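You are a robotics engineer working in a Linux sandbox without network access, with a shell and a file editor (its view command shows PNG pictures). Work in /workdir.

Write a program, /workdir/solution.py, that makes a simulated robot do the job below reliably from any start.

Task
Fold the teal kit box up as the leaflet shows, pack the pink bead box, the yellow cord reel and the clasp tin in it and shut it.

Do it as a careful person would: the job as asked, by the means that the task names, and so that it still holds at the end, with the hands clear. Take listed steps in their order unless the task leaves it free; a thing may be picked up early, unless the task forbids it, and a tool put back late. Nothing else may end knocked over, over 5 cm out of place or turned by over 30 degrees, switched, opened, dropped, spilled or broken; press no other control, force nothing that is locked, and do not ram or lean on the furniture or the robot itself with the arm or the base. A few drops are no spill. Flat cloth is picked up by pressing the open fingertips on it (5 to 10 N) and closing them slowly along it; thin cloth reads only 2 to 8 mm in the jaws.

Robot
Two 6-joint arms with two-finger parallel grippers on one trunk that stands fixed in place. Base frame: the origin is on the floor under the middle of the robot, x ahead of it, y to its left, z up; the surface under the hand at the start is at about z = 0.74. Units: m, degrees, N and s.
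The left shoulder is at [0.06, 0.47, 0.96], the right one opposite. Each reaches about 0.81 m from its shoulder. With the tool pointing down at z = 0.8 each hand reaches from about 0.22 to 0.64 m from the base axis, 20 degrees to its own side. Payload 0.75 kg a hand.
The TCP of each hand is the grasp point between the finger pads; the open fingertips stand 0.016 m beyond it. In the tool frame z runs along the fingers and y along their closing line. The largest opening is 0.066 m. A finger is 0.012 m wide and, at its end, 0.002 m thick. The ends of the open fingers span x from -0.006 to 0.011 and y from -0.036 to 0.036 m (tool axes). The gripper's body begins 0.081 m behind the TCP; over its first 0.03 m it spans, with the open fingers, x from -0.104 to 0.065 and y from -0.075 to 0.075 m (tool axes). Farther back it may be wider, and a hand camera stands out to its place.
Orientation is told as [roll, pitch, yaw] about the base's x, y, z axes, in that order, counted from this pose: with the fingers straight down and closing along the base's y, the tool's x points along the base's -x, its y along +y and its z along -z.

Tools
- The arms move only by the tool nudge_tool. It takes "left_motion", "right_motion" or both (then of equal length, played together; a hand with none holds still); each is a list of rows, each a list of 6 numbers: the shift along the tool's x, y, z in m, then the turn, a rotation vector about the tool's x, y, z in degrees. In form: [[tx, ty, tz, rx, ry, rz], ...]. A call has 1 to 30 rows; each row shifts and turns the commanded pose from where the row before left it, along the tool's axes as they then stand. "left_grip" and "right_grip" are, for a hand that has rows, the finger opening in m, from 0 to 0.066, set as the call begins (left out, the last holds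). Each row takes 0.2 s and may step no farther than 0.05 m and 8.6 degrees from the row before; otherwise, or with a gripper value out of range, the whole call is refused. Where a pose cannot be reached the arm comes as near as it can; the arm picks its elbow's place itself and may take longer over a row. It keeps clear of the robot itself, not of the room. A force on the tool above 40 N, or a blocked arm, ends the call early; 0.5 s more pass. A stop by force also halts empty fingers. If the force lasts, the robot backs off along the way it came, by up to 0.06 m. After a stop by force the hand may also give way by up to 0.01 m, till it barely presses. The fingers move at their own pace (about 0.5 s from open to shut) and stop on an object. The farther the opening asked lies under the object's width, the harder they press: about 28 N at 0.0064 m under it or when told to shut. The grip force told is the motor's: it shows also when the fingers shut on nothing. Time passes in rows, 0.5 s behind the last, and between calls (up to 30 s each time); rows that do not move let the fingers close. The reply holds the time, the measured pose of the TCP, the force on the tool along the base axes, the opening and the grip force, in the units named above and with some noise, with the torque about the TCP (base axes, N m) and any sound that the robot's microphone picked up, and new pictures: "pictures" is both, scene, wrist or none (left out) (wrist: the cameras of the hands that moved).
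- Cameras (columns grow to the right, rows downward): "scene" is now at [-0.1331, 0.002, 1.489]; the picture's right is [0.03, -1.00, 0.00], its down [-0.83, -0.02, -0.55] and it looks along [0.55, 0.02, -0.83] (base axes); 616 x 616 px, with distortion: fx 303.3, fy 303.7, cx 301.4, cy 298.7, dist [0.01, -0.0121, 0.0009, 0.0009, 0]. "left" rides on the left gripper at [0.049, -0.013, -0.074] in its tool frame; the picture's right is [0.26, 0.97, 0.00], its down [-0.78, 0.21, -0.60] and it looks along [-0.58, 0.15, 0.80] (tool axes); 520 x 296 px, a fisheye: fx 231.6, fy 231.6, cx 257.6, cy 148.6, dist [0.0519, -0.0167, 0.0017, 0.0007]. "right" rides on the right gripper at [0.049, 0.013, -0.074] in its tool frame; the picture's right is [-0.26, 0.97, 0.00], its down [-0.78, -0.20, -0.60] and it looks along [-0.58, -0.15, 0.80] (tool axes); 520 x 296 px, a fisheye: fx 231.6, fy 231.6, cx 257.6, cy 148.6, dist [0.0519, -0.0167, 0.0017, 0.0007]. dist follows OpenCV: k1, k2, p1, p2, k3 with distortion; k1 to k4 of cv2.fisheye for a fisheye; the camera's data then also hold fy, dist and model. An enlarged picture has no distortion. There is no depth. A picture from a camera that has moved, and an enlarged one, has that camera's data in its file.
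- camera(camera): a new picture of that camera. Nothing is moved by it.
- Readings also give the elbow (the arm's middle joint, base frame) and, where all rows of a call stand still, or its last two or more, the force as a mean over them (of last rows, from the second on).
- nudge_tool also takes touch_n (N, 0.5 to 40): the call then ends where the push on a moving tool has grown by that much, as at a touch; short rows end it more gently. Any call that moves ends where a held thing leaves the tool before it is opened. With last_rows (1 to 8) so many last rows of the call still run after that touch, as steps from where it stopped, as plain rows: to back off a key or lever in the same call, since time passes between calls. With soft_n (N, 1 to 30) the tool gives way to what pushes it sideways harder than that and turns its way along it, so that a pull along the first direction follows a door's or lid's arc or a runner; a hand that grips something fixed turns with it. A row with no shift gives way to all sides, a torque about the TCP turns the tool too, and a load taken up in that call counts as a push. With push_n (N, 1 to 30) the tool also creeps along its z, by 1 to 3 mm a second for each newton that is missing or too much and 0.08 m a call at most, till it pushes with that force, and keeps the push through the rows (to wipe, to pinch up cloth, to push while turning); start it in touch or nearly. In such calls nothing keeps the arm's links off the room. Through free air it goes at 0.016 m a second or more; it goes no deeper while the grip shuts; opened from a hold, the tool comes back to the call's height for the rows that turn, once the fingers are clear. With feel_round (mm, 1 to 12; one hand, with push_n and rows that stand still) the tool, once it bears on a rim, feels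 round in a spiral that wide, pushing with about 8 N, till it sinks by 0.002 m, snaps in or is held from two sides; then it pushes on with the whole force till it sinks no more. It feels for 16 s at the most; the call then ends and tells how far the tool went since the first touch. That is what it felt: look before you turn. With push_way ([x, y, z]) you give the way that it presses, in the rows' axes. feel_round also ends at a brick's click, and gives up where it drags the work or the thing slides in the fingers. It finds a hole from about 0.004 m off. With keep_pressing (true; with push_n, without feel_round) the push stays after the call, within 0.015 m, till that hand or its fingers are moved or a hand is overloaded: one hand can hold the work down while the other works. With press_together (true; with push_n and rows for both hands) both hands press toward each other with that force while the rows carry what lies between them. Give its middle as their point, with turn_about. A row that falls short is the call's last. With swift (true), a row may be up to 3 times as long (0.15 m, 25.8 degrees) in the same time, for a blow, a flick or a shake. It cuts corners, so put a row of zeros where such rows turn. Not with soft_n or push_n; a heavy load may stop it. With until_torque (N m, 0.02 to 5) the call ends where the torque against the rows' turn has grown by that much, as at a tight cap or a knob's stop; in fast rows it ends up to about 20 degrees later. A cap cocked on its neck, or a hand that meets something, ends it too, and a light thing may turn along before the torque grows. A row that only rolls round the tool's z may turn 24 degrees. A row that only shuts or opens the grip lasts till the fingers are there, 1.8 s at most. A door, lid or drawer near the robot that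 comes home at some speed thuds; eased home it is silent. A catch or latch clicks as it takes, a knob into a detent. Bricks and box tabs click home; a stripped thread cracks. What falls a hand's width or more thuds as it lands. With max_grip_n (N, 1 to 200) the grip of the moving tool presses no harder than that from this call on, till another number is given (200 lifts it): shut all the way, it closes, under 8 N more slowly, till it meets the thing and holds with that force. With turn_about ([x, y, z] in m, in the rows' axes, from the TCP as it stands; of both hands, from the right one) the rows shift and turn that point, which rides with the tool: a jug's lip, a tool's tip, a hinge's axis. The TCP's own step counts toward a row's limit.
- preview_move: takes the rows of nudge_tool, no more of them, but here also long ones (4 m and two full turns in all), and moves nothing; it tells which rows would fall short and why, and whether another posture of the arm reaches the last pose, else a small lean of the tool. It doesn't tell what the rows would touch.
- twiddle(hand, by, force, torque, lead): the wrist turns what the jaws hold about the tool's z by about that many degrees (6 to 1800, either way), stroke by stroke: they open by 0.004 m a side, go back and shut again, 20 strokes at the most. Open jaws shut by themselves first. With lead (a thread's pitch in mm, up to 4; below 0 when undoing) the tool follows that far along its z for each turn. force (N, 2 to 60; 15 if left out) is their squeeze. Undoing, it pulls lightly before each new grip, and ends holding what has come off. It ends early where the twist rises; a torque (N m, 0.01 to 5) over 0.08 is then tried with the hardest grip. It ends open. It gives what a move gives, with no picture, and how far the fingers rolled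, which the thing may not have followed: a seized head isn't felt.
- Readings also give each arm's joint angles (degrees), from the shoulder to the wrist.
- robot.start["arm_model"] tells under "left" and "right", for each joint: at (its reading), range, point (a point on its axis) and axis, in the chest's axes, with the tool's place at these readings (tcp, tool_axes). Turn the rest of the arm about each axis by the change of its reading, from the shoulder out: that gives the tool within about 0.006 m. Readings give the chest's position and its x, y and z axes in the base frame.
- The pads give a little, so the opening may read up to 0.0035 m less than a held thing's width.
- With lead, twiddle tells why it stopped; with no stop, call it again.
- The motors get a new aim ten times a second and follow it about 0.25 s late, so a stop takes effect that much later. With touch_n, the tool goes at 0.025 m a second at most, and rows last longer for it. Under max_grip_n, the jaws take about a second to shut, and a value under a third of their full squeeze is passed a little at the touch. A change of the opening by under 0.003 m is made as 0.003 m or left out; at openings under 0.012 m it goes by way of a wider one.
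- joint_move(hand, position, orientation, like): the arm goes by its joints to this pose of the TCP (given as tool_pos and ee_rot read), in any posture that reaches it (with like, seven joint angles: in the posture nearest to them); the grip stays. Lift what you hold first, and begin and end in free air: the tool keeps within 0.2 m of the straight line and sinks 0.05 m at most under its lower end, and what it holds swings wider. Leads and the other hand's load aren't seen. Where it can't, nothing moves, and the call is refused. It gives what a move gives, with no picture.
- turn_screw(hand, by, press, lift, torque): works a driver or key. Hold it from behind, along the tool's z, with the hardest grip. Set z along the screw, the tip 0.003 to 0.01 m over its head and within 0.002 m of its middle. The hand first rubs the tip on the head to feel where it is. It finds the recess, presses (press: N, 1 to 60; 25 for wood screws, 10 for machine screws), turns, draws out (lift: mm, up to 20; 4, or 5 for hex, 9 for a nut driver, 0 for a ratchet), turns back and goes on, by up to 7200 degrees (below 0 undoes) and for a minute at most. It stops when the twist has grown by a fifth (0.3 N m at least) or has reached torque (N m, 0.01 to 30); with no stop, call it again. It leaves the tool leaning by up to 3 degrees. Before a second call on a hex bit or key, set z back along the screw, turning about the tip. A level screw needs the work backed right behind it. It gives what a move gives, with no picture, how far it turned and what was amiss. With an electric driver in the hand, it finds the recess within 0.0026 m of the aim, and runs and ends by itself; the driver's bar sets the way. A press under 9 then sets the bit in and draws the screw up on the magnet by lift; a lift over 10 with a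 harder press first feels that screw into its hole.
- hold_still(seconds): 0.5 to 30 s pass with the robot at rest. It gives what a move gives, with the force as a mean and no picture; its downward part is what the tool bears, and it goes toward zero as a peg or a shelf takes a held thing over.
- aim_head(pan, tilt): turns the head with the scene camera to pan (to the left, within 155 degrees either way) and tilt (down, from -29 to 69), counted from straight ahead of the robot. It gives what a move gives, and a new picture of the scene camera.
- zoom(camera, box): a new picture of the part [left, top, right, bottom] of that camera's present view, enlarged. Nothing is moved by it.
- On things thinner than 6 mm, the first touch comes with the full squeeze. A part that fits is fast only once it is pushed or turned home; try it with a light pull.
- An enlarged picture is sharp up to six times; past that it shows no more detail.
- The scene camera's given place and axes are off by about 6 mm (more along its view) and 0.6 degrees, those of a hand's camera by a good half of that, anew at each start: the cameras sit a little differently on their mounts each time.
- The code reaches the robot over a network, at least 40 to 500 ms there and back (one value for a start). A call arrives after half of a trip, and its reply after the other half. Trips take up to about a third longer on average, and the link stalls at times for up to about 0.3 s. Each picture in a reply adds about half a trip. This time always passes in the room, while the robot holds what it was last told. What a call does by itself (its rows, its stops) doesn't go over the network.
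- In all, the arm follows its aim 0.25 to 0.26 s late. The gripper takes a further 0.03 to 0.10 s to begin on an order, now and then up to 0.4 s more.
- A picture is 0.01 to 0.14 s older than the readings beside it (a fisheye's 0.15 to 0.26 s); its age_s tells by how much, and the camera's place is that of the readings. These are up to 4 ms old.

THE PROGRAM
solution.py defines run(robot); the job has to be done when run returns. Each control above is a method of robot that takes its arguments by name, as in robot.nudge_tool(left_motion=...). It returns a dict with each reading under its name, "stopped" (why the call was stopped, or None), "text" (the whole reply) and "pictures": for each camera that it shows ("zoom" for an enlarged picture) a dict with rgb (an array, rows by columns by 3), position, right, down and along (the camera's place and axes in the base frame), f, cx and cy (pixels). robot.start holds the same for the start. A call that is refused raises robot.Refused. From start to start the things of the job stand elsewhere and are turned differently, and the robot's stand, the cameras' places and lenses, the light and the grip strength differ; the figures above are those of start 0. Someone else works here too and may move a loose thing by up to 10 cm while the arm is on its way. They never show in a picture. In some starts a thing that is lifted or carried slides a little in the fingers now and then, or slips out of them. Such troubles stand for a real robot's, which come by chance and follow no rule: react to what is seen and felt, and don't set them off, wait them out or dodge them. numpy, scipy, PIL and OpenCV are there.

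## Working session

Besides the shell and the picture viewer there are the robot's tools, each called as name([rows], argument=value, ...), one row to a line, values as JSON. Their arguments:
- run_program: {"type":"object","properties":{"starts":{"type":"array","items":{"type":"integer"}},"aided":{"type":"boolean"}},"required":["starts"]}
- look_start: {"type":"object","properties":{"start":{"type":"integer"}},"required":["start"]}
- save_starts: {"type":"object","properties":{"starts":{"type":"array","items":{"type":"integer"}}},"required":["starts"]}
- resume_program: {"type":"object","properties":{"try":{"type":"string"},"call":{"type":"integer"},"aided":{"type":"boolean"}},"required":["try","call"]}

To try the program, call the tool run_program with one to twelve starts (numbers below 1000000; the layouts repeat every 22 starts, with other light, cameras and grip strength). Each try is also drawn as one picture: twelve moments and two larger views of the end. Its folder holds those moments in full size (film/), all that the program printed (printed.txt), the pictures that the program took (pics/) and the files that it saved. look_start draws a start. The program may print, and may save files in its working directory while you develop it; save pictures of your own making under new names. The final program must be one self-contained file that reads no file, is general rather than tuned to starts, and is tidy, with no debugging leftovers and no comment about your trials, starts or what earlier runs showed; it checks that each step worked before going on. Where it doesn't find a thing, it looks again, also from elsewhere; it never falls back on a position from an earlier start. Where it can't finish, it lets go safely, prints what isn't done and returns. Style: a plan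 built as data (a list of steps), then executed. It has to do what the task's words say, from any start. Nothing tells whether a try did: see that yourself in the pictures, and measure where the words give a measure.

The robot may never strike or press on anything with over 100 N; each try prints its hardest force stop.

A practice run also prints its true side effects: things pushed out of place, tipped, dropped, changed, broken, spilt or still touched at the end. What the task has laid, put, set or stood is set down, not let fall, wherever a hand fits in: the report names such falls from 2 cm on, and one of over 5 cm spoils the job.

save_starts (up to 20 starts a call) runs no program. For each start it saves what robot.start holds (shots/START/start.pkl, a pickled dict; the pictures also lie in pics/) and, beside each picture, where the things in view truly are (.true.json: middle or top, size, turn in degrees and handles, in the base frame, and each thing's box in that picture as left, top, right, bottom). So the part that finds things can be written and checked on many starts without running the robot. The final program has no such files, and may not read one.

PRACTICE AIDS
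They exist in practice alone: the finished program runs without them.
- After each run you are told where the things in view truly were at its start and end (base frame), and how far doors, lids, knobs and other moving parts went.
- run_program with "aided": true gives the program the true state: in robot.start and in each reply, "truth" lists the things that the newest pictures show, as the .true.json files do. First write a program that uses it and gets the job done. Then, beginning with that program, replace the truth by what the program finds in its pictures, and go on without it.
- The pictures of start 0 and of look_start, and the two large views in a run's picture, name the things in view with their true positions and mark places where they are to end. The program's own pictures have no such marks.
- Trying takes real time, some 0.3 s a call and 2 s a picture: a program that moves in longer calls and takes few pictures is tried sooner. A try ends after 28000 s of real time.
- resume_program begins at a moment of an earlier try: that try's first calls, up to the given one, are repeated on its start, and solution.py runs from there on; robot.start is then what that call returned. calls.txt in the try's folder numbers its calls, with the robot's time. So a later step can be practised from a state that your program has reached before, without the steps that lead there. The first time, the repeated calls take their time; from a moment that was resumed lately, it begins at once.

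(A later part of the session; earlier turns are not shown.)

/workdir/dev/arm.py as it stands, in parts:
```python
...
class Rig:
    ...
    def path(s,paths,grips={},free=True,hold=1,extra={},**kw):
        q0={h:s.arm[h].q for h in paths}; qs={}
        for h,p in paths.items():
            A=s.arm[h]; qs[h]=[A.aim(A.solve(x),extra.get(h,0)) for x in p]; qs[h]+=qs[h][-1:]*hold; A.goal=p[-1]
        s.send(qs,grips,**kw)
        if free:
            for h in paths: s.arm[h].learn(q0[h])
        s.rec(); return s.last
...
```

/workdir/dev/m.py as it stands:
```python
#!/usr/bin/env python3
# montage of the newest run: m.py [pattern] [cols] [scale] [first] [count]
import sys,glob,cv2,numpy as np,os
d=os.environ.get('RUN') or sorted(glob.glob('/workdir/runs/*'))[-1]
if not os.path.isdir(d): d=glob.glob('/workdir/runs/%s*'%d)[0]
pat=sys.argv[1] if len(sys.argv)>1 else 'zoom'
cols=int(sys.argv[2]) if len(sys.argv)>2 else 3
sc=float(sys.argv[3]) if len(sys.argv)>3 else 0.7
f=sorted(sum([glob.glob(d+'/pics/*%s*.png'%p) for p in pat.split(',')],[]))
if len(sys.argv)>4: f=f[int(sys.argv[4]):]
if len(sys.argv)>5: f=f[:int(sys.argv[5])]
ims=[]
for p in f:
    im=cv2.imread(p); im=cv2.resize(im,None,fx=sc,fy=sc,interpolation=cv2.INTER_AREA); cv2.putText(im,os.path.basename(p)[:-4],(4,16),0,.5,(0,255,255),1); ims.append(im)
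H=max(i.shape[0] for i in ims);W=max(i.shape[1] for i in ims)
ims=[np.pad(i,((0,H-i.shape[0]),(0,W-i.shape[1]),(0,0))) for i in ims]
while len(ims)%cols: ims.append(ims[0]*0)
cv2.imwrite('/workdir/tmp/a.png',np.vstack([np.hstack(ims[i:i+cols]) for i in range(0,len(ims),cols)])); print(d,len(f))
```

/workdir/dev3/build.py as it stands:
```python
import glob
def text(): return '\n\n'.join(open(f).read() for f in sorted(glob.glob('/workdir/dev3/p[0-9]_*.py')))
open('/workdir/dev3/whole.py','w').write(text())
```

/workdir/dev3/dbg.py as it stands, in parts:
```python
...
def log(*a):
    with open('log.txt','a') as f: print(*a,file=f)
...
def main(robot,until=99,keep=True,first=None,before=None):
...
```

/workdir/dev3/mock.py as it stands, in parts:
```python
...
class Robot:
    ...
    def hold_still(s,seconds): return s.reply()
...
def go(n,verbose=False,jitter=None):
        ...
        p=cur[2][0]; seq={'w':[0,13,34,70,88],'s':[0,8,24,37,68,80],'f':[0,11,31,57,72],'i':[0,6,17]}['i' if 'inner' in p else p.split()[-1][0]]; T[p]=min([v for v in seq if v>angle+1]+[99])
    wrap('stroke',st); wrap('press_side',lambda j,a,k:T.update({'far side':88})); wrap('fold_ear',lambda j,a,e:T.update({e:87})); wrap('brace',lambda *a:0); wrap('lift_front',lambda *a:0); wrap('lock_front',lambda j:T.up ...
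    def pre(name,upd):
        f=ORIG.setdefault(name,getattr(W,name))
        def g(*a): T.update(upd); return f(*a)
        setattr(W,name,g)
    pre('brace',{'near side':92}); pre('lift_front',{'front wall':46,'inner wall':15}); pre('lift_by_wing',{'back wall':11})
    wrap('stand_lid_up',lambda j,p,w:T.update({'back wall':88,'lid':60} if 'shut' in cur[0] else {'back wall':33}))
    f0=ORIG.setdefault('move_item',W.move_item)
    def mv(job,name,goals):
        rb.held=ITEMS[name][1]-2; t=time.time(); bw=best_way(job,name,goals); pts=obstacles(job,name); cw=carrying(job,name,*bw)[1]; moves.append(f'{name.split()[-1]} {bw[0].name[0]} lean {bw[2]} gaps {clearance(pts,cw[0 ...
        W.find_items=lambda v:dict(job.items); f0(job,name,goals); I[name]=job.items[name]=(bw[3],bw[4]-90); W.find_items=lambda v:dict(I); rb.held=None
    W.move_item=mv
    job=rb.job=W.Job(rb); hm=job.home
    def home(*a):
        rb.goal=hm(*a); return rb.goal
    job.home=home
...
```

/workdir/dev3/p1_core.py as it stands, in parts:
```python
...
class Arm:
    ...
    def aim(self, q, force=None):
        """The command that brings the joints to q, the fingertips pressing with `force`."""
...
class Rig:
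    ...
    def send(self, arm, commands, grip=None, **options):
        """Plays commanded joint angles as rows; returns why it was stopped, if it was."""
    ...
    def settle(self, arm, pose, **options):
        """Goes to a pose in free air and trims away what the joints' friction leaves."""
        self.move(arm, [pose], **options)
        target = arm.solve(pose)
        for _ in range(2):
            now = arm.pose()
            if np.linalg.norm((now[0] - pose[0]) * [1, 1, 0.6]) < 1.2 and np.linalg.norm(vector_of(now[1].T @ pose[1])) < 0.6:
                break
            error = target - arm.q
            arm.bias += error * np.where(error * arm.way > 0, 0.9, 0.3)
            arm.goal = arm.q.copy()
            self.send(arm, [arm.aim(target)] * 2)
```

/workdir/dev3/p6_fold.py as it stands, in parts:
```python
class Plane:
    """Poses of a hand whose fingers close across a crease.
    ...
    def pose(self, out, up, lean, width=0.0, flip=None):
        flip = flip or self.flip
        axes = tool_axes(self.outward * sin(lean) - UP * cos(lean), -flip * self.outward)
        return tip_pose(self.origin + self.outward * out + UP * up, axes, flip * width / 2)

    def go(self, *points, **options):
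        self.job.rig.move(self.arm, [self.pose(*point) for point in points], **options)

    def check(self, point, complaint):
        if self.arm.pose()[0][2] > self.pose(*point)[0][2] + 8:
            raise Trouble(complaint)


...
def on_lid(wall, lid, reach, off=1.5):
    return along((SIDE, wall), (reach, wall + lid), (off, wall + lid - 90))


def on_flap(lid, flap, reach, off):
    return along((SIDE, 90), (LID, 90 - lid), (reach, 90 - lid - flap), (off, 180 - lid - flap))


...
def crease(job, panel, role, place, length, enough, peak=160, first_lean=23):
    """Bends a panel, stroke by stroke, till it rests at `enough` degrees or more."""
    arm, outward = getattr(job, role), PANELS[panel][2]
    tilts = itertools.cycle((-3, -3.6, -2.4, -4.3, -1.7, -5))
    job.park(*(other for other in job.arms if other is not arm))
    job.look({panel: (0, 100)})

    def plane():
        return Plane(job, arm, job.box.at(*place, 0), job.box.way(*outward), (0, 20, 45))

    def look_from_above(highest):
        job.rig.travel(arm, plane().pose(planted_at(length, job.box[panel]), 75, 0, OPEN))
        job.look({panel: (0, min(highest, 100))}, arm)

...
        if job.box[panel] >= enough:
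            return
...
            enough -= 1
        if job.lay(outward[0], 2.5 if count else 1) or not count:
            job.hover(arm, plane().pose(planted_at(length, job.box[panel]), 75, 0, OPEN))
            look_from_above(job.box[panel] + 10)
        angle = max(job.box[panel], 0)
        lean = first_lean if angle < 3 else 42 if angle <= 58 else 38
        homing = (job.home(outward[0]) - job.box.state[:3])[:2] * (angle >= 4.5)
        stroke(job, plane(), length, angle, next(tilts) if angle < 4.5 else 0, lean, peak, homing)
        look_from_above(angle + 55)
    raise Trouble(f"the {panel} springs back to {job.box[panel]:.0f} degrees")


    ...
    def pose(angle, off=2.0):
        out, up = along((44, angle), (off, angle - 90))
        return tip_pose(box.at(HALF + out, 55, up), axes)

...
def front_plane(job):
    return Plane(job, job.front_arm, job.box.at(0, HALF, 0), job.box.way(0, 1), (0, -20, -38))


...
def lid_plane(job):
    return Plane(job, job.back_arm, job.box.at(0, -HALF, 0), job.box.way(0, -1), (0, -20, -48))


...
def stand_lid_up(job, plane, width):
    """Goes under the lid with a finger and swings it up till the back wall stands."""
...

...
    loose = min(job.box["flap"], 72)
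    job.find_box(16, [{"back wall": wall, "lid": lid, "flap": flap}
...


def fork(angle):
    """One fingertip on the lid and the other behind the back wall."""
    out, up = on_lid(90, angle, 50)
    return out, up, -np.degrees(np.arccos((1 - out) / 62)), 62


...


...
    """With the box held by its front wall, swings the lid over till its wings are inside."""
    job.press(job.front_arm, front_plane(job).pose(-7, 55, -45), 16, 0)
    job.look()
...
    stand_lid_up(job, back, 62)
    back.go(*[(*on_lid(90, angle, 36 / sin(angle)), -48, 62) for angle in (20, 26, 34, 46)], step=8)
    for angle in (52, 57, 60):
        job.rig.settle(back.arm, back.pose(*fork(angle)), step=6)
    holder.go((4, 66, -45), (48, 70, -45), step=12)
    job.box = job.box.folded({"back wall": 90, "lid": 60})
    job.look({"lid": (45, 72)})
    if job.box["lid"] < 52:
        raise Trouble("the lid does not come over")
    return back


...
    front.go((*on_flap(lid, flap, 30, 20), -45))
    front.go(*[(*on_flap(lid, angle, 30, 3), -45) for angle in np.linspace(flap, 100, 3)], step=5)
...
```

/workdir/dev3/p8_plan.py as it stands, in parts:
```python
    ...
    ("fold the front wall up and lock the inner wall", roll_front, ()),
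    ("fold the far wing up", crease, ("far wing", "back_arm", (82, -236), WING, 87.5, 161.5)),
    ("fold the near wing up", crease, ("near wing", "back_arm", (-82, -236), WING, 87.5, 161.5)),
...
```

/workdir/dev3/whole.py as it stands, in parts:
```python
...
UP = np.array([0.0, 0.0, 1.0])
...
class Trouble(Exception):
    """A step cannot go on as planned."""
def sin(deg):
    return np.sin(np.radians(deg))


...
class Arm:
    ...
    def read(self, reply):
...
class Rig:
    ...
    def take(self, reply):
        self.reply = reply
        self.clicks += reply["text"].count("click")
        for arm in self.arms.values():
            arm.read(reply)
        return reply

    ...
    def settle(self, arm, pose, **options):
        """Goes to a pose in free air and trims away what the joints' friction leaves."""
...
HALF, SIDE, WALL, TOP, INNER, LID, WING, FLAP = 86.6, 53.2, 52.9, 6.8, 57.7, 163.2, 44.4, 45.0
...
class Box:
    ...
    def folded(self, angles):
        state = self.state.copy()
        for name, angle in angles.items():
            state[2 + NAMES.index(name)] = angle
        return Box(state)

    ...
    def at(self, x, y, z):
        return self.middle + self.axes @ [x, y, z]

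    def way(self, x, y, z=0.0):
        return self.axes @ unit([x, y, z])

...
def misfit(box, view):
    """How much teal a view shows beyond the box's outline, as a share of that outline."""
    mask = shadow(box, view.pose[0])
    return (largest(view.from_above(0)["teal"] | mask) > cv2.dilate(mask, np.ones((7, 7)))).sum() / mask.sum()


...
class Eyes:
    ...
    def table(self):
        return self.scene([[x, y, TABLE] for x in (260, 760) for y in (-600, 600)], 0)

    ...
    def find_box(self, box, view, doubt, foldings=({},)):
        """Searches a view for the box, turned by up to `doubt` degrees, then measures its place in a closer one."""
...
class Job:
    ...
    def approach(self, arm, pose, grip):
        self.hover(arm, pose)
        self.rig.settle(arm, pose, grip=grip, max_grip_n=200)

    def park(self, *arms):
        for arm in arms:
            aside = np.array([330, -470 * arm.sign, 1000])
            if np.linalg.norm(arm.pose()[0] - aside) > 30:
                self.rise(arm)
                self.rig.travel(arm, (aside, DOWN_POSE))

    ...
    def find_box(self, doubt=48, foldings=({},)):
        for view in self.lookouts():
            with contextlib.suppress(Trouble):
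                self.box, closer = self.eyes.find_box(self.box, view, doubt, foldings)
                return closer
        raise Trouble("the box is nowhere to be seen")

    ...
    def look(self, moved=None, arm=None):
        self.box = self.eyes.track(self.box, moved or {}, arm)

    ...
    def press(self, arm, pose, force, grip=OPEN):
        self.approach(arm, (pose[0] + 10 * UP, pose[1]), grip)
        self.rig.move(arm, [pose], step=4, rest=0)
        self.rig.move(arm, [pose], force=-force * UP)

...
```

```bash
cd /workdir; python3 - <<'E'
p='dev3/p6_fold.py'; s=open(p).read()
a=s.index('def is_shut')
s=s[:a]+'''def find_lid(job):
    """Looks for the box with its lid shut, sprung back or never brought over; returns how far the lid is from level."""
    loose = min(job.box["flap"], 72)
    job.find_box(16, [{"back wall": wall, "lid": lid, "flap": flap}
                      for wall, lid, flap in ((88, 92, 86), (80, 75, 86), (49, 40, loose), (30, 0, loose))])
    job.look({panel: (job.box[panel] - 15, min(job.box[panel] + 15, 92)) for panel in ("back wall", "lid")})
    return 180 - job.box["back wall"] - job.box["lid"]


def fork(angle):
    """One fingertip on the lid and the other behind the back wall."""
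    out, up = on_lid(90, angle, 50)
    return out, up, -np.degrees(np.arccos((1 - out) / 62)), 62


def flap_plane(job):
    return Plane(job, job.front_arm, job.box.at(0, -HALF, 0), job.box.way(0, 1), (0, -20, -45))


def bring_lid_over(job):
    """With the box held by its front wall, swings the lid over till its wings are inside."""
    job.press(job.front_arm, front_plane(job).pose(-7, 55, -45), 16, 0)
    job.look()
    holder, back = front_plane(job), lid_plane(job)
    stand_lid_up(job, back, 62)
    back.go(*[(*on_lid(90, angle, 36 / sin(angle)), -48, 62) for angle in (20, 26, 34, 46)], step=8)
    for angle in (52, 57, 60):
        job.rig.settle(back.arm, back.pose(*fork(angle)), step=6)
    holder.go((4, 66, -45), (48, 70, -45), step=12)
    job.box = job.box.folded({"back wall": 90, "lid": 60})
    job.look({"lid": (45, 72)})
    if job.box["lid"] < 52:
        raise Trouble("the lid does not come over")
    return back


def tuck_flap(job, back):
    """One hand lowers the lid and backs its hinge while the other steers the flap in behind the front wall."""
    front, lid, flap = flap_plane(job), job.box["lid"], job.box["flap"]
    front.go((*on_flap(lid, flap, 30, 20), -45))
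    front.go(*[(*on_flap(lid, angle, 30, 3), -45) for angle in np.linspace(flap, 100, 3)], step=5)
    for angle, reach in ((60, 33), (63, 34), (66, 34), (69, 34), (71, 33), (73, 32), (75, 30), (77, 26), (79, 22)):
        back.go(fork(angle), force=-3 * UP - 3 * back.outward)
        front.go((*on_flap(angle, 109, reach, 3), -45), step=5, force=-3 * front.outward)
    front.go((186, 72, -45), (188, 114, -45), (148, 114, -45), (148, 92, -45), step=12)
    for height in (80, 66):
        front.go((148, height, -45), step=4, force=-2 * UP)
        front.check((148, height, -45), "the lid catches on a wall")
    out, up, lean, width = fork(79)
    back.go((out + 25, up + 26, lean, width), step=8)


def shut(job):
    if find_lid(job) > 35:
        tuck_flap(job, bring_lid_over(job))
    else:
        job.approach(job.front_arm, flap_plane(job).pose(148, 125, -45), 0)
    front = flap_plane(job)
    for height in (66, 58, 53):
        front.go((148, height, -45), step=4, force=-3 * UP)
    front.check((148, 51, -45), "the lid does not go down")
    front.go((148, 75, -45), (225, 120, -45), step=12)
    job.park(job.back_arm)
    job.rig.take(job.rig.robot.hold_still(seconds=3))
    job.box = job.box.folded({"back wall": 88, "lid": 92, "flap": 86})
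    job.look({"lid": (71, 96)}, job.front_arm)
    level = job.box["back wall"] + job.box["lid"] > 176
    job.park(job.front_arm)
    if not level or misfit(job.box, job.eyes.table()) > 0.02:
        raise Trouble("the lid does not stay shut")
'''
open(p,'w').write(s)
p='dev3/p8_plan.py'; s=open(p).read()
s=s.replace("WING, 84)","WING, 87.5, 161.5)")
open(p,'w').write(s)
p='dev3/p6_fold.py'; s=open(p).read()
s=s.replace('''    for count in range(9):
        if job.box[panel] >= enough:
            return
''','''    for count in range(12):
        if job.box[panel] >= enough:
            return
        if job.box[panel] > enough - 4:
            enough -= 1
''')
s=s.replace("itertools.cycle((-3, -4.2, -2, -5))","itertools.cycle((-3, -3.6, -2.4, -4.3, -1.7, -5))")
open(p,'w').write(s)
E
python3 dev3/build.py
```

```text
(no output)
```

resume_program(try="072_start1", call=964, aided=true)

```text
start 1: the program ran to its end; ended at 1359 s after 56 calls; force stops 0; side effects: none; picture: runs/075_start1/film.png
truly, at the start (base frame, m): teal kit box middle [0.351, -0.028, 0.741], turned -12.0 degrees; pink bead box middle [0.333, 0.405, 0.75], turned -164.0 degrees; teal kit box inside top [0.351, -0.026, 0.743], turned -12.0 degrees; yellow cord reel middle [0.632, 0.269, 0.75], turned -134.0 degrees; clasp tin middle [0.389, -0.368, 0.749], turned 93.0 degrees; teal kit box lid middle [0.395, 0.189, 0.741], turned to 0.0 degrees (shut 90.0, open 0.0); teal kit box lid flap middle [0.416, 0.29, 0.741], turned to 0.0 degrees (shut 90.0, open 0.0); teal kit box left lid wing middle [0.295, 0.213, 0.741], turned to 0.0 degrees (shut 90.0, open 0.0); teal kit box front wall middle [0.328, -0.139, 0.741], turned to -0.0 degrees (shut 90.0,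 open 0.0); teal kit box wall top middle [0.322, -0.168, 0.741], turned to -0.0 degrees (shut 90.0, open 0.0); teal kit box right lid wing middle [0.496, 0.172, 0.741], turned to 0.0 degrees (shut 90.0, open 0.0); teal kit box inner wall middle [0.316, -0.197, 0.741], turned to -0.0 degrees (shut 90.0, open 0.0); teal kit box back wall middle [0.374, 0.083, 0.741], turned to -0.0 degrees (shut 90.0, open 0.0); teal kit box right front ear middle [0.439, -0.161, 0.741], turned to -0.0 degrees (shut 90.0, open 0.0); teal kit box left front ear middle [0.218, -0.116, 0.741], turned to -0.0 degrees (shut 90.0, open 0.0); teal kit box left back ear middle [0.263, 0.105, 0.741], turned to 0.0 degrees (shut 90.0, open 0.0)
truly, at the end (base frame, m): teal kit box middle [0.393, -0.088, 0.741], turned -2.0 degrees; pink bead box middle [0.366, -0.054, 0.753], turned 133.0 degrees; teal kit box inside top [0.393, -0.086, 0.743], turned -2.0 degrees; yellow cord reel middle [0.427, -0.111, 0.753], turned -131.0 degrees; clasp tin middle [0.364, -0.127, 0.752], turned 139.0 degrees; resin bangle middle [0.48, -0.78, 0.889], turned 0.0 degrees; teal kit box wall top middle [0.391, -0.172, 0.794], turned to 93.4 degrees (shut 90.0, open 0.0); teal kit box left front ear middle [0.333, -0.17, 0.768], turned to 89.6 degrees (shut 90.0, open 0.0); teal kit box front wall middle [0.391, -0.175, 0.768], turned to 89.5 degrees (shut 90.0, open 0.0); teal kit box inner wall middle [0.391, -0.168, 0.768], turned to 85.8 degrees (shut 90.0, open 0.0); teal kit box left side middle [0.307, -0.085, 0.768], turned to 89.6 degrees (shut 90.0, open 0.0)
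truly, parts that move: teal kit box lid turns from 90 (shut) to 0 (open) degrees: 0 at the start, -0.8 to 78.3 on the way, 47.2 at the end; teal kit box lid flap turns from 90 (shut) to 0 (open) degrees: 0 at the start, 0 to 106.4 on the way, 69.9 at the end; teal kit box left lid wing turns from 90 (shut) to 0 (open) degrees: 0 at the start, 0 to 87.8 on the way, 87.7 at the end; teal kit box front wall turns from 90 (shut) to 0 (open) degrees: -0 at the start, -0 to 89.6 on the way, 89.5 at the end; teal kit box wall top turns from 90 (shut) to 0 (open) degrees: -0 at the start, -0 to 93.4 on the way, 93.4 at the end; teal kit box right lid wing turns from 90 (shut) to 0 (open) degrees: 0 at the start, 0 to 87.8 on the way, 86 at the end; teal kit box inner wall turns from 90 (shut) to 0 (open) degrees: -0 at the start, -0 to 96.1 on the way, 85.8 at the end; teal kit box back wall turns from 90 (shut) to 0 (open) degrees: -0 at the start, -0 to 90.5 on the way, 53.2 at the end
```

```bash
cd /workdir; dev/l 075 | cut -c1-170 | tail -18; RUN=075 python3 dev/m.py zoom,right 2 1.0 -4
```

```text
  #36 aim [-45.1  76.4] f1=[-47.8  78.5] f2=[-2.  36.6] a=-42 w=62 F=[5. 4.] lid=62 bw=90 lf=105 llw=88 rlw=88 [ 0.5 54. ]
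  #37 aim [155.   87.5] f1=[153.2  89.3] f2=[153.2  89.3] a=-46 w=0 F=[2. 2.] lid=62 bw=90 lf=106 llw=88 rlw=88 [-1.7 54. ]
  #38 aim [-46.1  74. ] f1=[-48.6  76.1] f2=[-1.7 35.8] a=-41 w=62 F=[4. 4.] lid=65 bw=90 lf=106 llw=88 rlw=88 [ 0.5 54. ]
  #39 aim [156.5  79.3] f1=[154.3  81.3] f2=[154.3  81.3] a=-46 w=0 F=[1. 2.] lid=66 bw=90 lf=106 llw=88 rlw=88 [-1.7 54. ]
  #40 aim [-46.8  72.4] f1=[-48.9  75.1] f2=[-1.3 35.3] a=-40 w=62 F=[3. 4.] lid=67 bw=89 lf=106 llw=88 rlw=88 [ 0.5 54. ]
  #41 aim [157.3  74.8] f1=[154.8  76.8] f2=[154.8  76.8] a=-46 w=0 F=[1. 1.] lid=67 bw=89 lf=106 llw=88 rlw=88 [-1.7 54. ]
  #42 aim [-47.4  70.8] f1=[-49.2  72.6] f2=[-1.1 33.8] a=-39 w=62 F=[3. 3.] lid=70 bw=89 lf=106 llw=88 rlw=88 [ 0.5 54. ]
  #43 aim [158.   70.3] f1=[155.5  72.3] f2=[155.5  72.3] a=-46 w=0 F=[0. 2.] lid=70 bw=89 lf=106 llw=88 rlw=88 [-1.7 54. ]
  #44 aim [-47.9  69.1] f1=[-49.5  71. ] f2=[-0.8 32.9] a=-38 w=62 F=[3. 3.] lid=72 bw=88 lf=105 llw=88 rlw=88 [ 1.5 54. ]
  #45 aim [158.5  66.8] f1=[156.1  68.6] f2=[156.1  68.6] a=-46 w=0 F=[1. 2.] lid=72 bw=88 lf=105 llw=88 rlw=88 [-2.7 54. ]
  #46 aim [-48.4  67.4] f1=[-50.5  69.6] f2=[-1.4 32.1] a=-37 w=62 F=[5. 4.] lid=73 bw=89 lf=105 llw=88 rlw=88 [ 0.5 54. ]
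  #47 aim [159.3  65.2] f1=[157.3  66. ] f2=[157.3  66. ] a=-46 w=0 F=[1. 1.] lid=73 bw=89 lf=104 llw=88 rlw=88 [-1.7 54. ]
  #48 aim [-48.8  65.7] f1=[-51.2  68.4] f2=[-1.5 31.1] a=-37 w=62 F=[5. 4.] lid=74 bw=90 lf=104 llw=88 rlw=88 [ 0.5 54. ]
  #49 aim [160.1  63.6] f1=[158.1  65. ] f2=[158.1  65. ] a=-46 w=0 F=[-0.  1.] lid=74 bw=90 lf=104 llw=88 rlw=88 [-1.7 54. ]
  #50 aim [148  92] f1=[146.   98.3] f2=[146.   98.3] a=-46 w=0 F=[1. 9.] lid=75 bw=89 lf=94 llw=88 rlw=88 [-1.7 54. ]
  #51 aim [148  80] f1=[142.9  96.6] f2=[142.9  96.6] a=-47 w=0 F=[ 2. 19.] lid=76 bw=88 lf=93 llw=88 rlw=88 [-1.7 54. ]
## trouble (shut the lid): the lid catches on a wall
GAVE UP
/workdir/runs/075_start1 4
```

```bash
cd /workdir; dev/l 075 | cut -c1-170 | sed -n '9,16p'; python3 - <<'E'
p='dev3/p6_fold.py'; s=open(p).read()
a=s.index('    front.go((*on_flap(lid, flap, 30, 20), -45))'); b=s.index('    front.go((186, 72, -45)')
s=s[:a]+'''    lag = np.clip(60 - lid, -4, 4)
    front.go((*on_flap(lid, flap, 25, 20), -45))
    front.go(*[(*on_flap(lid, angle, 25, 3), -45) for angle in np.linspace(flap, 112, 4)], step=5, force=-3 * front.outward)
    for angle in np.linspace(lid, 79, 7)[1:]:
        back.go(fork(angle + lag), force=-3 * UP - 3 * back.outward)
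        front.go((*on_flap(angle, 114, 25, 3), -45), step=5, force=-4 * front.outward - UP)
    job.rig.settle(back.arm, back.pose(*fork(83 + lag)), force=-5 * UP)
'''+s[b:]
open(p,'w').write(s)
p='dev3/p1_core.py'; s=open(p).read()
s=s.replace("self.send(arm, [arm.aim(target)] * 2)",'self.send(arm, [arm.aim(target, options.get("force"))] * 2)')
s=s.replace('''"""Goes to a pose in free air and trims away what the joints' friction leaves."""''','''"""Goes to a pose and trims away what the joints' friction and give leave."""''')
open(p,'w').write(s)
E
python3 dev3/build.py
```

```text
  #28 aim [48 70] f1=[48.8 68.9] f2=[48.8 68.9] a=-45 w=0 F=[-2. -3.] lid=56 bw=90 lf=69 llw=88 rlw=87 rs=89 [-173.7   54. ]
   look 51 #29 [392.4 -66.3 178.1] err [ 2.1 -2.7 -0.3] lid=58(56) fbe=84(90) nbe=86(90)
  #30 aim [175.  137.2] f1=[177.2 135.3] f2=[177.2 135.3] a=-45 w=0 F=[-0. -2.] lid=54 bw=90 lf=69 llw=88 rlw=87 rs=89 [-0.7 54. ]
  #31 aim [152.9 113.3] f1=[155. 114.] f2=[155. 114.] a=-45 w=0 F=[2. 1.] lid=55 bw=90 lf=94 llw=88 rlw=87 [-1.7 54. ]
  #32 aim [-42.6  81. ] f1=[-44.5  85.2] f2=[-1.6 41. ] a=-46 w=62 F=[ 2. -1.] lid=55 bw=89 lf=94 llw=88 rlw=87 [ 0.5 54. ]
  #33 aim [150.6 104.5] f1=[148.6 108.6] f2=[148.6 108.6] a=-46 w=0 F=[3. 2.] lid=55 bw=89 lf=104 llw=88 rlw=87 [-1.7 54. ]
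  #34 aim [-43.9  78.7] f1=[-46.2  81.3] f2=[-1.5 38.2] a=-44 w=62 F=[3. 4.] lid=60 bw=89 lf=104 llw=88 rlw=88 [ 0.5 54. ]
  #35 aim [153.1  95.5] f1=[151.3  98.5] f2=[151.3  98.5] a=-46 w=0 F=[1. 1.] lid=60 bw=89 lf=105 llw=88 rlw=88 [-1.7 54. ]
```

resume_program(try="072_start1", call=964, aided=true)

```text
start 1: the program ran to its end; ended at 1365 s after 60 calls; force stops 0; side effects: none; picture: runs/076_start1/film.png
truly, at the start (base frame, m): teal kit box middle [0.351, -0.028, 0.741], turned -12.0 degrees; pink bead box middle [0.333, 0.405, 0.75], turned -164.0 degrees; teal kit box inside top [0.351, -0.026, 0.743], turned -12.0 degrees; yellow cord reel middle [0.632, 0.269, 0.75], turned -134.0 degrees; clasp tin middle [0.389, -0.368, 0.749], turned 93.0 degrees; teal kit box lid middle [0.395, 0.189, 0.741], turned to 0.0 degrees (shut 90.0, open 0.0); teal kit box lid flap middle [0.416, 0.29, 0.741], turned to 0.0 degrees (shut 90.0, open 0.0); teal kit box left lid wing middle [0.295, 0.213, 0.741], turned to 0.0 degrees (shut 90.0, open 0.0); teal kit box front wall middle [0.328, -0.139, 0.741], turned to -0.0 degrees (shut 90.0, open 0.0); teal kit box wall top middle [0.322, -0.168, 0.741], turned to -0.0 degrees (shut 90.0, open 0.0); teal kit box right lid wing middle [0.496, 0.172, 0.741], turned to 0.0 degrees (shut 90.0, open 0.0); teal kit box inner wall middle [0.316, -0.197, 0.741], turned to -0.0 degrees (shut 90.0, open 0.0); teal kit box back wall middle [0.374, 0.083, 0.741], turned to -0.0 degrees (shut 90.0, open 0.0); teal kit box right front ear middle [0.439, -0.161, 0.741], turned to -0.0 degrees (shut 90.0, open 0.0); teal kit box left front ear middle [0.218, -0.116, 0.741], turned to -0.0 degrees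 (shut 90.0, open 0.0); teal kit box left back ear middle [0.263, 0.105, 0.741], turned to 0.0 degrees (shut 90.0, open 0.0)
truly, at the end (base frame, m): teal kit box inside top [0.39, -0.063, 0.743], turned -1.0 degrees; resin bangle middle [0.48, -0.78, 0.889], turned 0.0 degrees; teal kit box wall top middle [0.388, -0.148, 0.795], turned to 83.2 degrees (shut 90.0, open 0.0); teal kit box front wall middle [0.388, -0.152, 0.768], turned to 89.5 degrees (shut 90.0, open 0.0); teal kit box inner wall middle [0.388, -0.144, 0.769], turned to 96.0 degrees (shut 90.0, open 0.0)
truly, parts that move: teal kit box lid turns from 90 (shut) to 0 (open) degrees: 0 at the start, -0.8 to 93.6 on the way, 93.6 at the end; teal kit box lid flap turns from 90 (shut) to 0 (open) degrees: 0 at the start, 0 to 109.5 on the way, 86.2 at the end; teal kit box left lid wing turns from 90 (shut) to 0 (open) degrees: 0 at the start, 0 to 88 on the way, 88 at the end; teal kit box front wall turns from 90 (shut) to 0 (open) degrees: -0 at the start, -0 to 89.7 on the way, 89.5 at the end; teal kit box wall top turns from 90 (shut) to 0 (open) degrees: -0 at the start, -0 to 83.2 on the way, 83.2 at the end; teal kit box right lid wing turns from 90 (shut) to 0 (open) degrees: 0 at the start, 0 to 88 on the way, 88 at the end; teal kit box inner wall turns from 90 (shut) to 0 (open) degrees: -0 at the start, -0 to 96.1 on the way, 96 at the end; teal kit box back wall turns from 90 (shut) to 0 (open) degrees: -0 at the start, -0 to 90.5 on the way, 87.8 at the end
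```

```bash
cd /workdir; dev/l 076 | cut -c1-150 | tail -n +9 | sed 's/ llw=88//; s/ rlw=88//'
```

```text
  #26 aim [48 70] f1=[49.  68.2] f2=[49.  68.2] a=-45 w=0 F=[-2. -3.] lid=57 bw=90 lf=69 rs=89 [-174.6   54. ]
   look 48 #27 [391.2 -65.8 178.4] err [ 2.2 -2.8 -0.3] lid=61(58) fbe=84(90) nbe=86(90)
  #28 aim [175.1 131.6] f1=[178.5 128. ] f2=[178.5 128. ] a=-45 w=0 F=[-0. -3.] lid=58 bw=90 lf=69 rs=89 [-2.2 54. ]
  #29 aim [149.  108.6] f1=[147.4 110. ] f2=[147.4 110. ] a=-45 w=0 F=[4. 1.] lid=58 bw=90 lf=105 [-2.2 54. ]
  #30 aim [-43.8  78.8] f1=[-45.2  77.8] f2=[-0.5 35.1] a=-44 w=62 F=[5. 4.] lid=62 bw=90 lf=107 [ 1.4 54. ]
  #31 aim [150.8 100.7] f1=[148.7 102.5] f2=[148.7 102.5] a=-45 w=0 F=[1. 1.] lid=62 bw=90 lf=108 [-2.2 54. ]
  #32 aim [-45.   76.5] f1=[-46.4  76.1] f2=[-0.6 34.6] a=-42 w=62 F=[6. 4.] lid=64 bw=90 lf=109 [ 1.4 54. ]
  #33 aim [152.9  92.9] f1=[151.4  95.2] f2=[151.4  95.2] a=-45 w=0 F=[1. 2.] lid=64 bw=90 lf=107 [-2.2 54. ]
  #34 aim [-46.1  74.1] f1=[-47.7  74.1] f2=[-0.8 33.8] a=-41 w=62 F=[6. 3.] lid=66 bw=90 lf=107 [ 1.4 54. ]
  #35 aim [154.7  85. ] f1=[152.9  86.5] f2=[152.9  86.5] a=-45 w=0 F=[1. 1.] lid=66 bw=90 lf=108 [-2.2 54. ]
  #36 aim [-47.   71.7] f1=[-48.4  71.8] f2=[-0.6 33. ] a=-39 w=62 F=[6. 4.] lid=68 bw=90 lf=108 [ 1.4 54. ]
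  #37 aim [156.  77.] f1=[153.8  77.8] f2=[153.8  77.8] a=-45 w=0 F=[2. 2.] lid=69 bw=90 lf=110 [-1.2 54. ]
  #38 aim [-47.8  69.3] f1=[-49.1  70.3] f2=[-0.5 32.1] a=-38 w=62 F=[5. 4.] lid=70 bw=90 lf=109 [ 1.4 54. ]
  #39 aim [157.   68.9] f1=[154.3  69.8] f2=[154.3  69.8] a=-45 w=0 F=[1. 2.] lid=72 bw=90 lf=109 [-2.1 54. ]
  #40 aim [-48.5  66.8] f1=[-50.   68.1] f2=[-0.7 30.8] a=-37 w=62 F=[4. 4.] lid=73 bw=90 lf=110 [ 1.4 54. ]
  #41 aim [157.5  60.8] f1=[154.9  60.3] f2=[154.9  60.3] a=-45 w=0 F=[0. 1.] lid=75 bw=90 lf=109 [-2.1 54. ]
  #45 aim [148  92] f1=[147.6  92.1] f2=[147.6  92.1] a=-45 w=0 F=[1. 2.] lid=85 bw=87 lf=92 [-4.2 54. ]
  #46 aim [148  80] f1=[149.4  78.9] f2=[149.4  78.9] a=-45 w=0 F=[-0.  2.] lid=85 bw=87 lf=92 [-4.2 54. ]
  #47 aim [148  66] f1=[149.   62.1] f2=[149.   62.1] a=-45 w=0 F=[-0.  2.] lid=90 bw=88 lf=89 [-3.2 54. ]
  #48 aim [-23.8  91.7] f1=[-26.9  93.8] f2=[22.5 57. ] a=-37 w=62 F=[-4. -2.] lid=90 bw=88 lf=89 rs=89 [ 2.4 54. ]
  #49 aim [148  66] f1=[148.7  61.3] f2=[148.7  61.3] a=-45 w=0 F=[-0.  2.] lid=91 bw=88 lf=89 rs=89 [-3.2 54. ]
  #50 aim [148  58] f1=[148.6  57.1] f2=[148.6  57.1] a=-45 w=0 F=[-0.  2.] lid=92 bw=88 lf=88 rs=89 [-3.2 54. ]
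  #51 aim [148  53] f1=[148.8  52.8] f2=[148.8  52.8] a=-45 w=0 F=[0. 3.] lid=94 bw=88 lf=86 rs=90 [-3.2 54. ]
  #52 aim [225 120] f1=[225.7 120.1] f2=[225.7 120.1] a=-45 w=0 F=[-1. -2.] lid=94 bw=88 lf=86 rs=90 [-3.2 54. ]
   look 73/50 #57 [392.5 -61.4 178.2] err [ 2.3  3.4 -0.5] lid=92(94)
   misfit 0.001
## done: shut the lid
=== end #61 t=1365 real=60
```

```bash
cd /workdir; cat > dev/s <<'E'
#!/usr/bin/env python3
# compact summary of run logs: dev/s <runprefix> [-v]
import sys,glob,re
for d in sorted(glob.glob('/workdir/runs/%s*'%sys.argv[1])):
    try: L=open(d+'/log.txt').read().split('\n')
    except OSError: continue
    out=[]; cur=''; worst=0; base=None; end=''
    for l in L:
        if l.startswith('=== '):
            out.append(cur); m=re.match(r'=== (\S+)',l); cur=' |'+m[1]+':'; end=l[l.index('#'):]
        elif l.startswith('## trouble'): cur+=' !!'+l[l.index('):')+2:][:70]+'!!'
        elif l.startswith(('GAVE','CRASH')): cur+=' '+l[:300]
        elif l.startswith('    >'):
            t=l[6:]; cur+=' '+('clk' if 'click' in t else 'LEFT' if 'left the tool' in t else '<'+t[:70]+'>')
        elif l.startswith('   fits'): cur+=re.sub(r'\.\d*','',l[7:l.index('bounds')]).replace('  ',' ')
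        elif l.startswith('   way'): cur+=' w'+l[7]
        elif l.startswith('   misfit'): cur+=' mf'+l[10:]
        elif l.startswith('   track failed'): cur+=' TF'
        elif l.startswith(('   look','   find','   cal')):
            m=re.search(r'err \[([^\]]*)\]',l)
            if m:
                e=[float(v) for v in m[1].split()]
                if l.startswith('   cal'): base=e; cur+=' e%.0f,%.0f'%tuple(e[:2])
                elif base and max(abs(a-b) for a,b in zip(e,base))>3: cur+=' E%.0f,%.0f,%.0f'%tuple(a-b for a,b in zip(e,base))
            if l.startswith('   find') and base: cur+=' F'
            if '/' in l[:16] or '-v' in sys.argv:
                for n,a,b in re.findall(r'(\w+)=(-?\d+)(?:\((-?\d+)\))?',l): cur+=' '+(b if b and abs(int(a)-int(b))<4 else f'{n}{a}({b})' if b else a+'?')
    print(d.split('/')[-1],end+''.join(out+[cur]))
E
chmod +x dev/s; dev/s 072_start1 | head -c 1500; cat > solution.py <<'E'
import sys; sys.path.insert(0,'/workdir/dev3')
import dbg
def run(robot):
    dbg.main(robot)
E
python3 dev3/mock.py 8 | cut -c1-250
```

```text
072_start1 #965 t=1285 real=713 |0: e1,-2 [10 38 44 92 ]  |1: wl wr |2: 0 3 13 |3: 0 8 24 37 68 |4: 0 8 24 35 65 75 82 |5: 85 ffe-18(-9) fbe-18(-9) 88 ffe-18(-13) fbe-18(-13) |6: 87 84 82 84 |7: 87 85 82 86 |8: |9: 45 15 nfe83(88) LEFT clk |10: 0 fw14(10) 33 67 86 |11: 1 0 0 0 0 11 31 56 72 82 !! the near wing springs back to 82 degrees!! F 82 88 |12: 1 10 30 53 70 |13: 9 |14: wl |15: wl |16: wr |17: !! the lid does not stay shut!! F E1,38,0 !! the lid does not stay shut!! E-1,-12,0 F !! the lid does not come over!! E90,-315,9 F TF !! the box is not where it was!! GAVE UP
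072_start19 #119 t=148 real=101 |0: e3,-0 [31 47 52 82]  |1: wl wl wr |2: TF !! the box is not where it was!! F TF !! the box is not where it was!! F TF !! the box is not where it was!! F TF !! the box is not where it was!! GAVE UP
8 TROUBLE shut the lid the lid does not stay shut [('shut', 1359)]
8 calls 684 rows 2181 pics 154 body z=16(k wall up:1278) boxT=24(r wing up:1050) hands=27(k wall up:1274) hands shut=97(t the lid:1344) leaflet=21(cord reel:1540) leafletT=72(cord reel:1540) platform=195(r side up:1049) zT=44(r wing up:1050)
8    box l lean 0 gaps 99/78 h14 0.1s; box l lean 0 gaps 78/7 h73 0.3s; reel l lean -20 gaps 74/13 h73 0.3s; tin r lean 0 gaps 49/10 h160 0.6s
```

```bash
cd /workdir; sed -i "s/^    f0=ORIG.setdefault('move_item'/    wrap('tuck_flap',lambda j,b:T.update({'lid':92}))\n    f0=ORIG.setdefault('move_item'/" dev3/mock.py; python3 dev3/mock.py 8 | cut -c1-100 | head -1
```

```text
8 calls 684 rows 2180 pics 155 body z=16(k wall up:1278) boxT=24(r wing up:1050) hands=27(k wall up:
```

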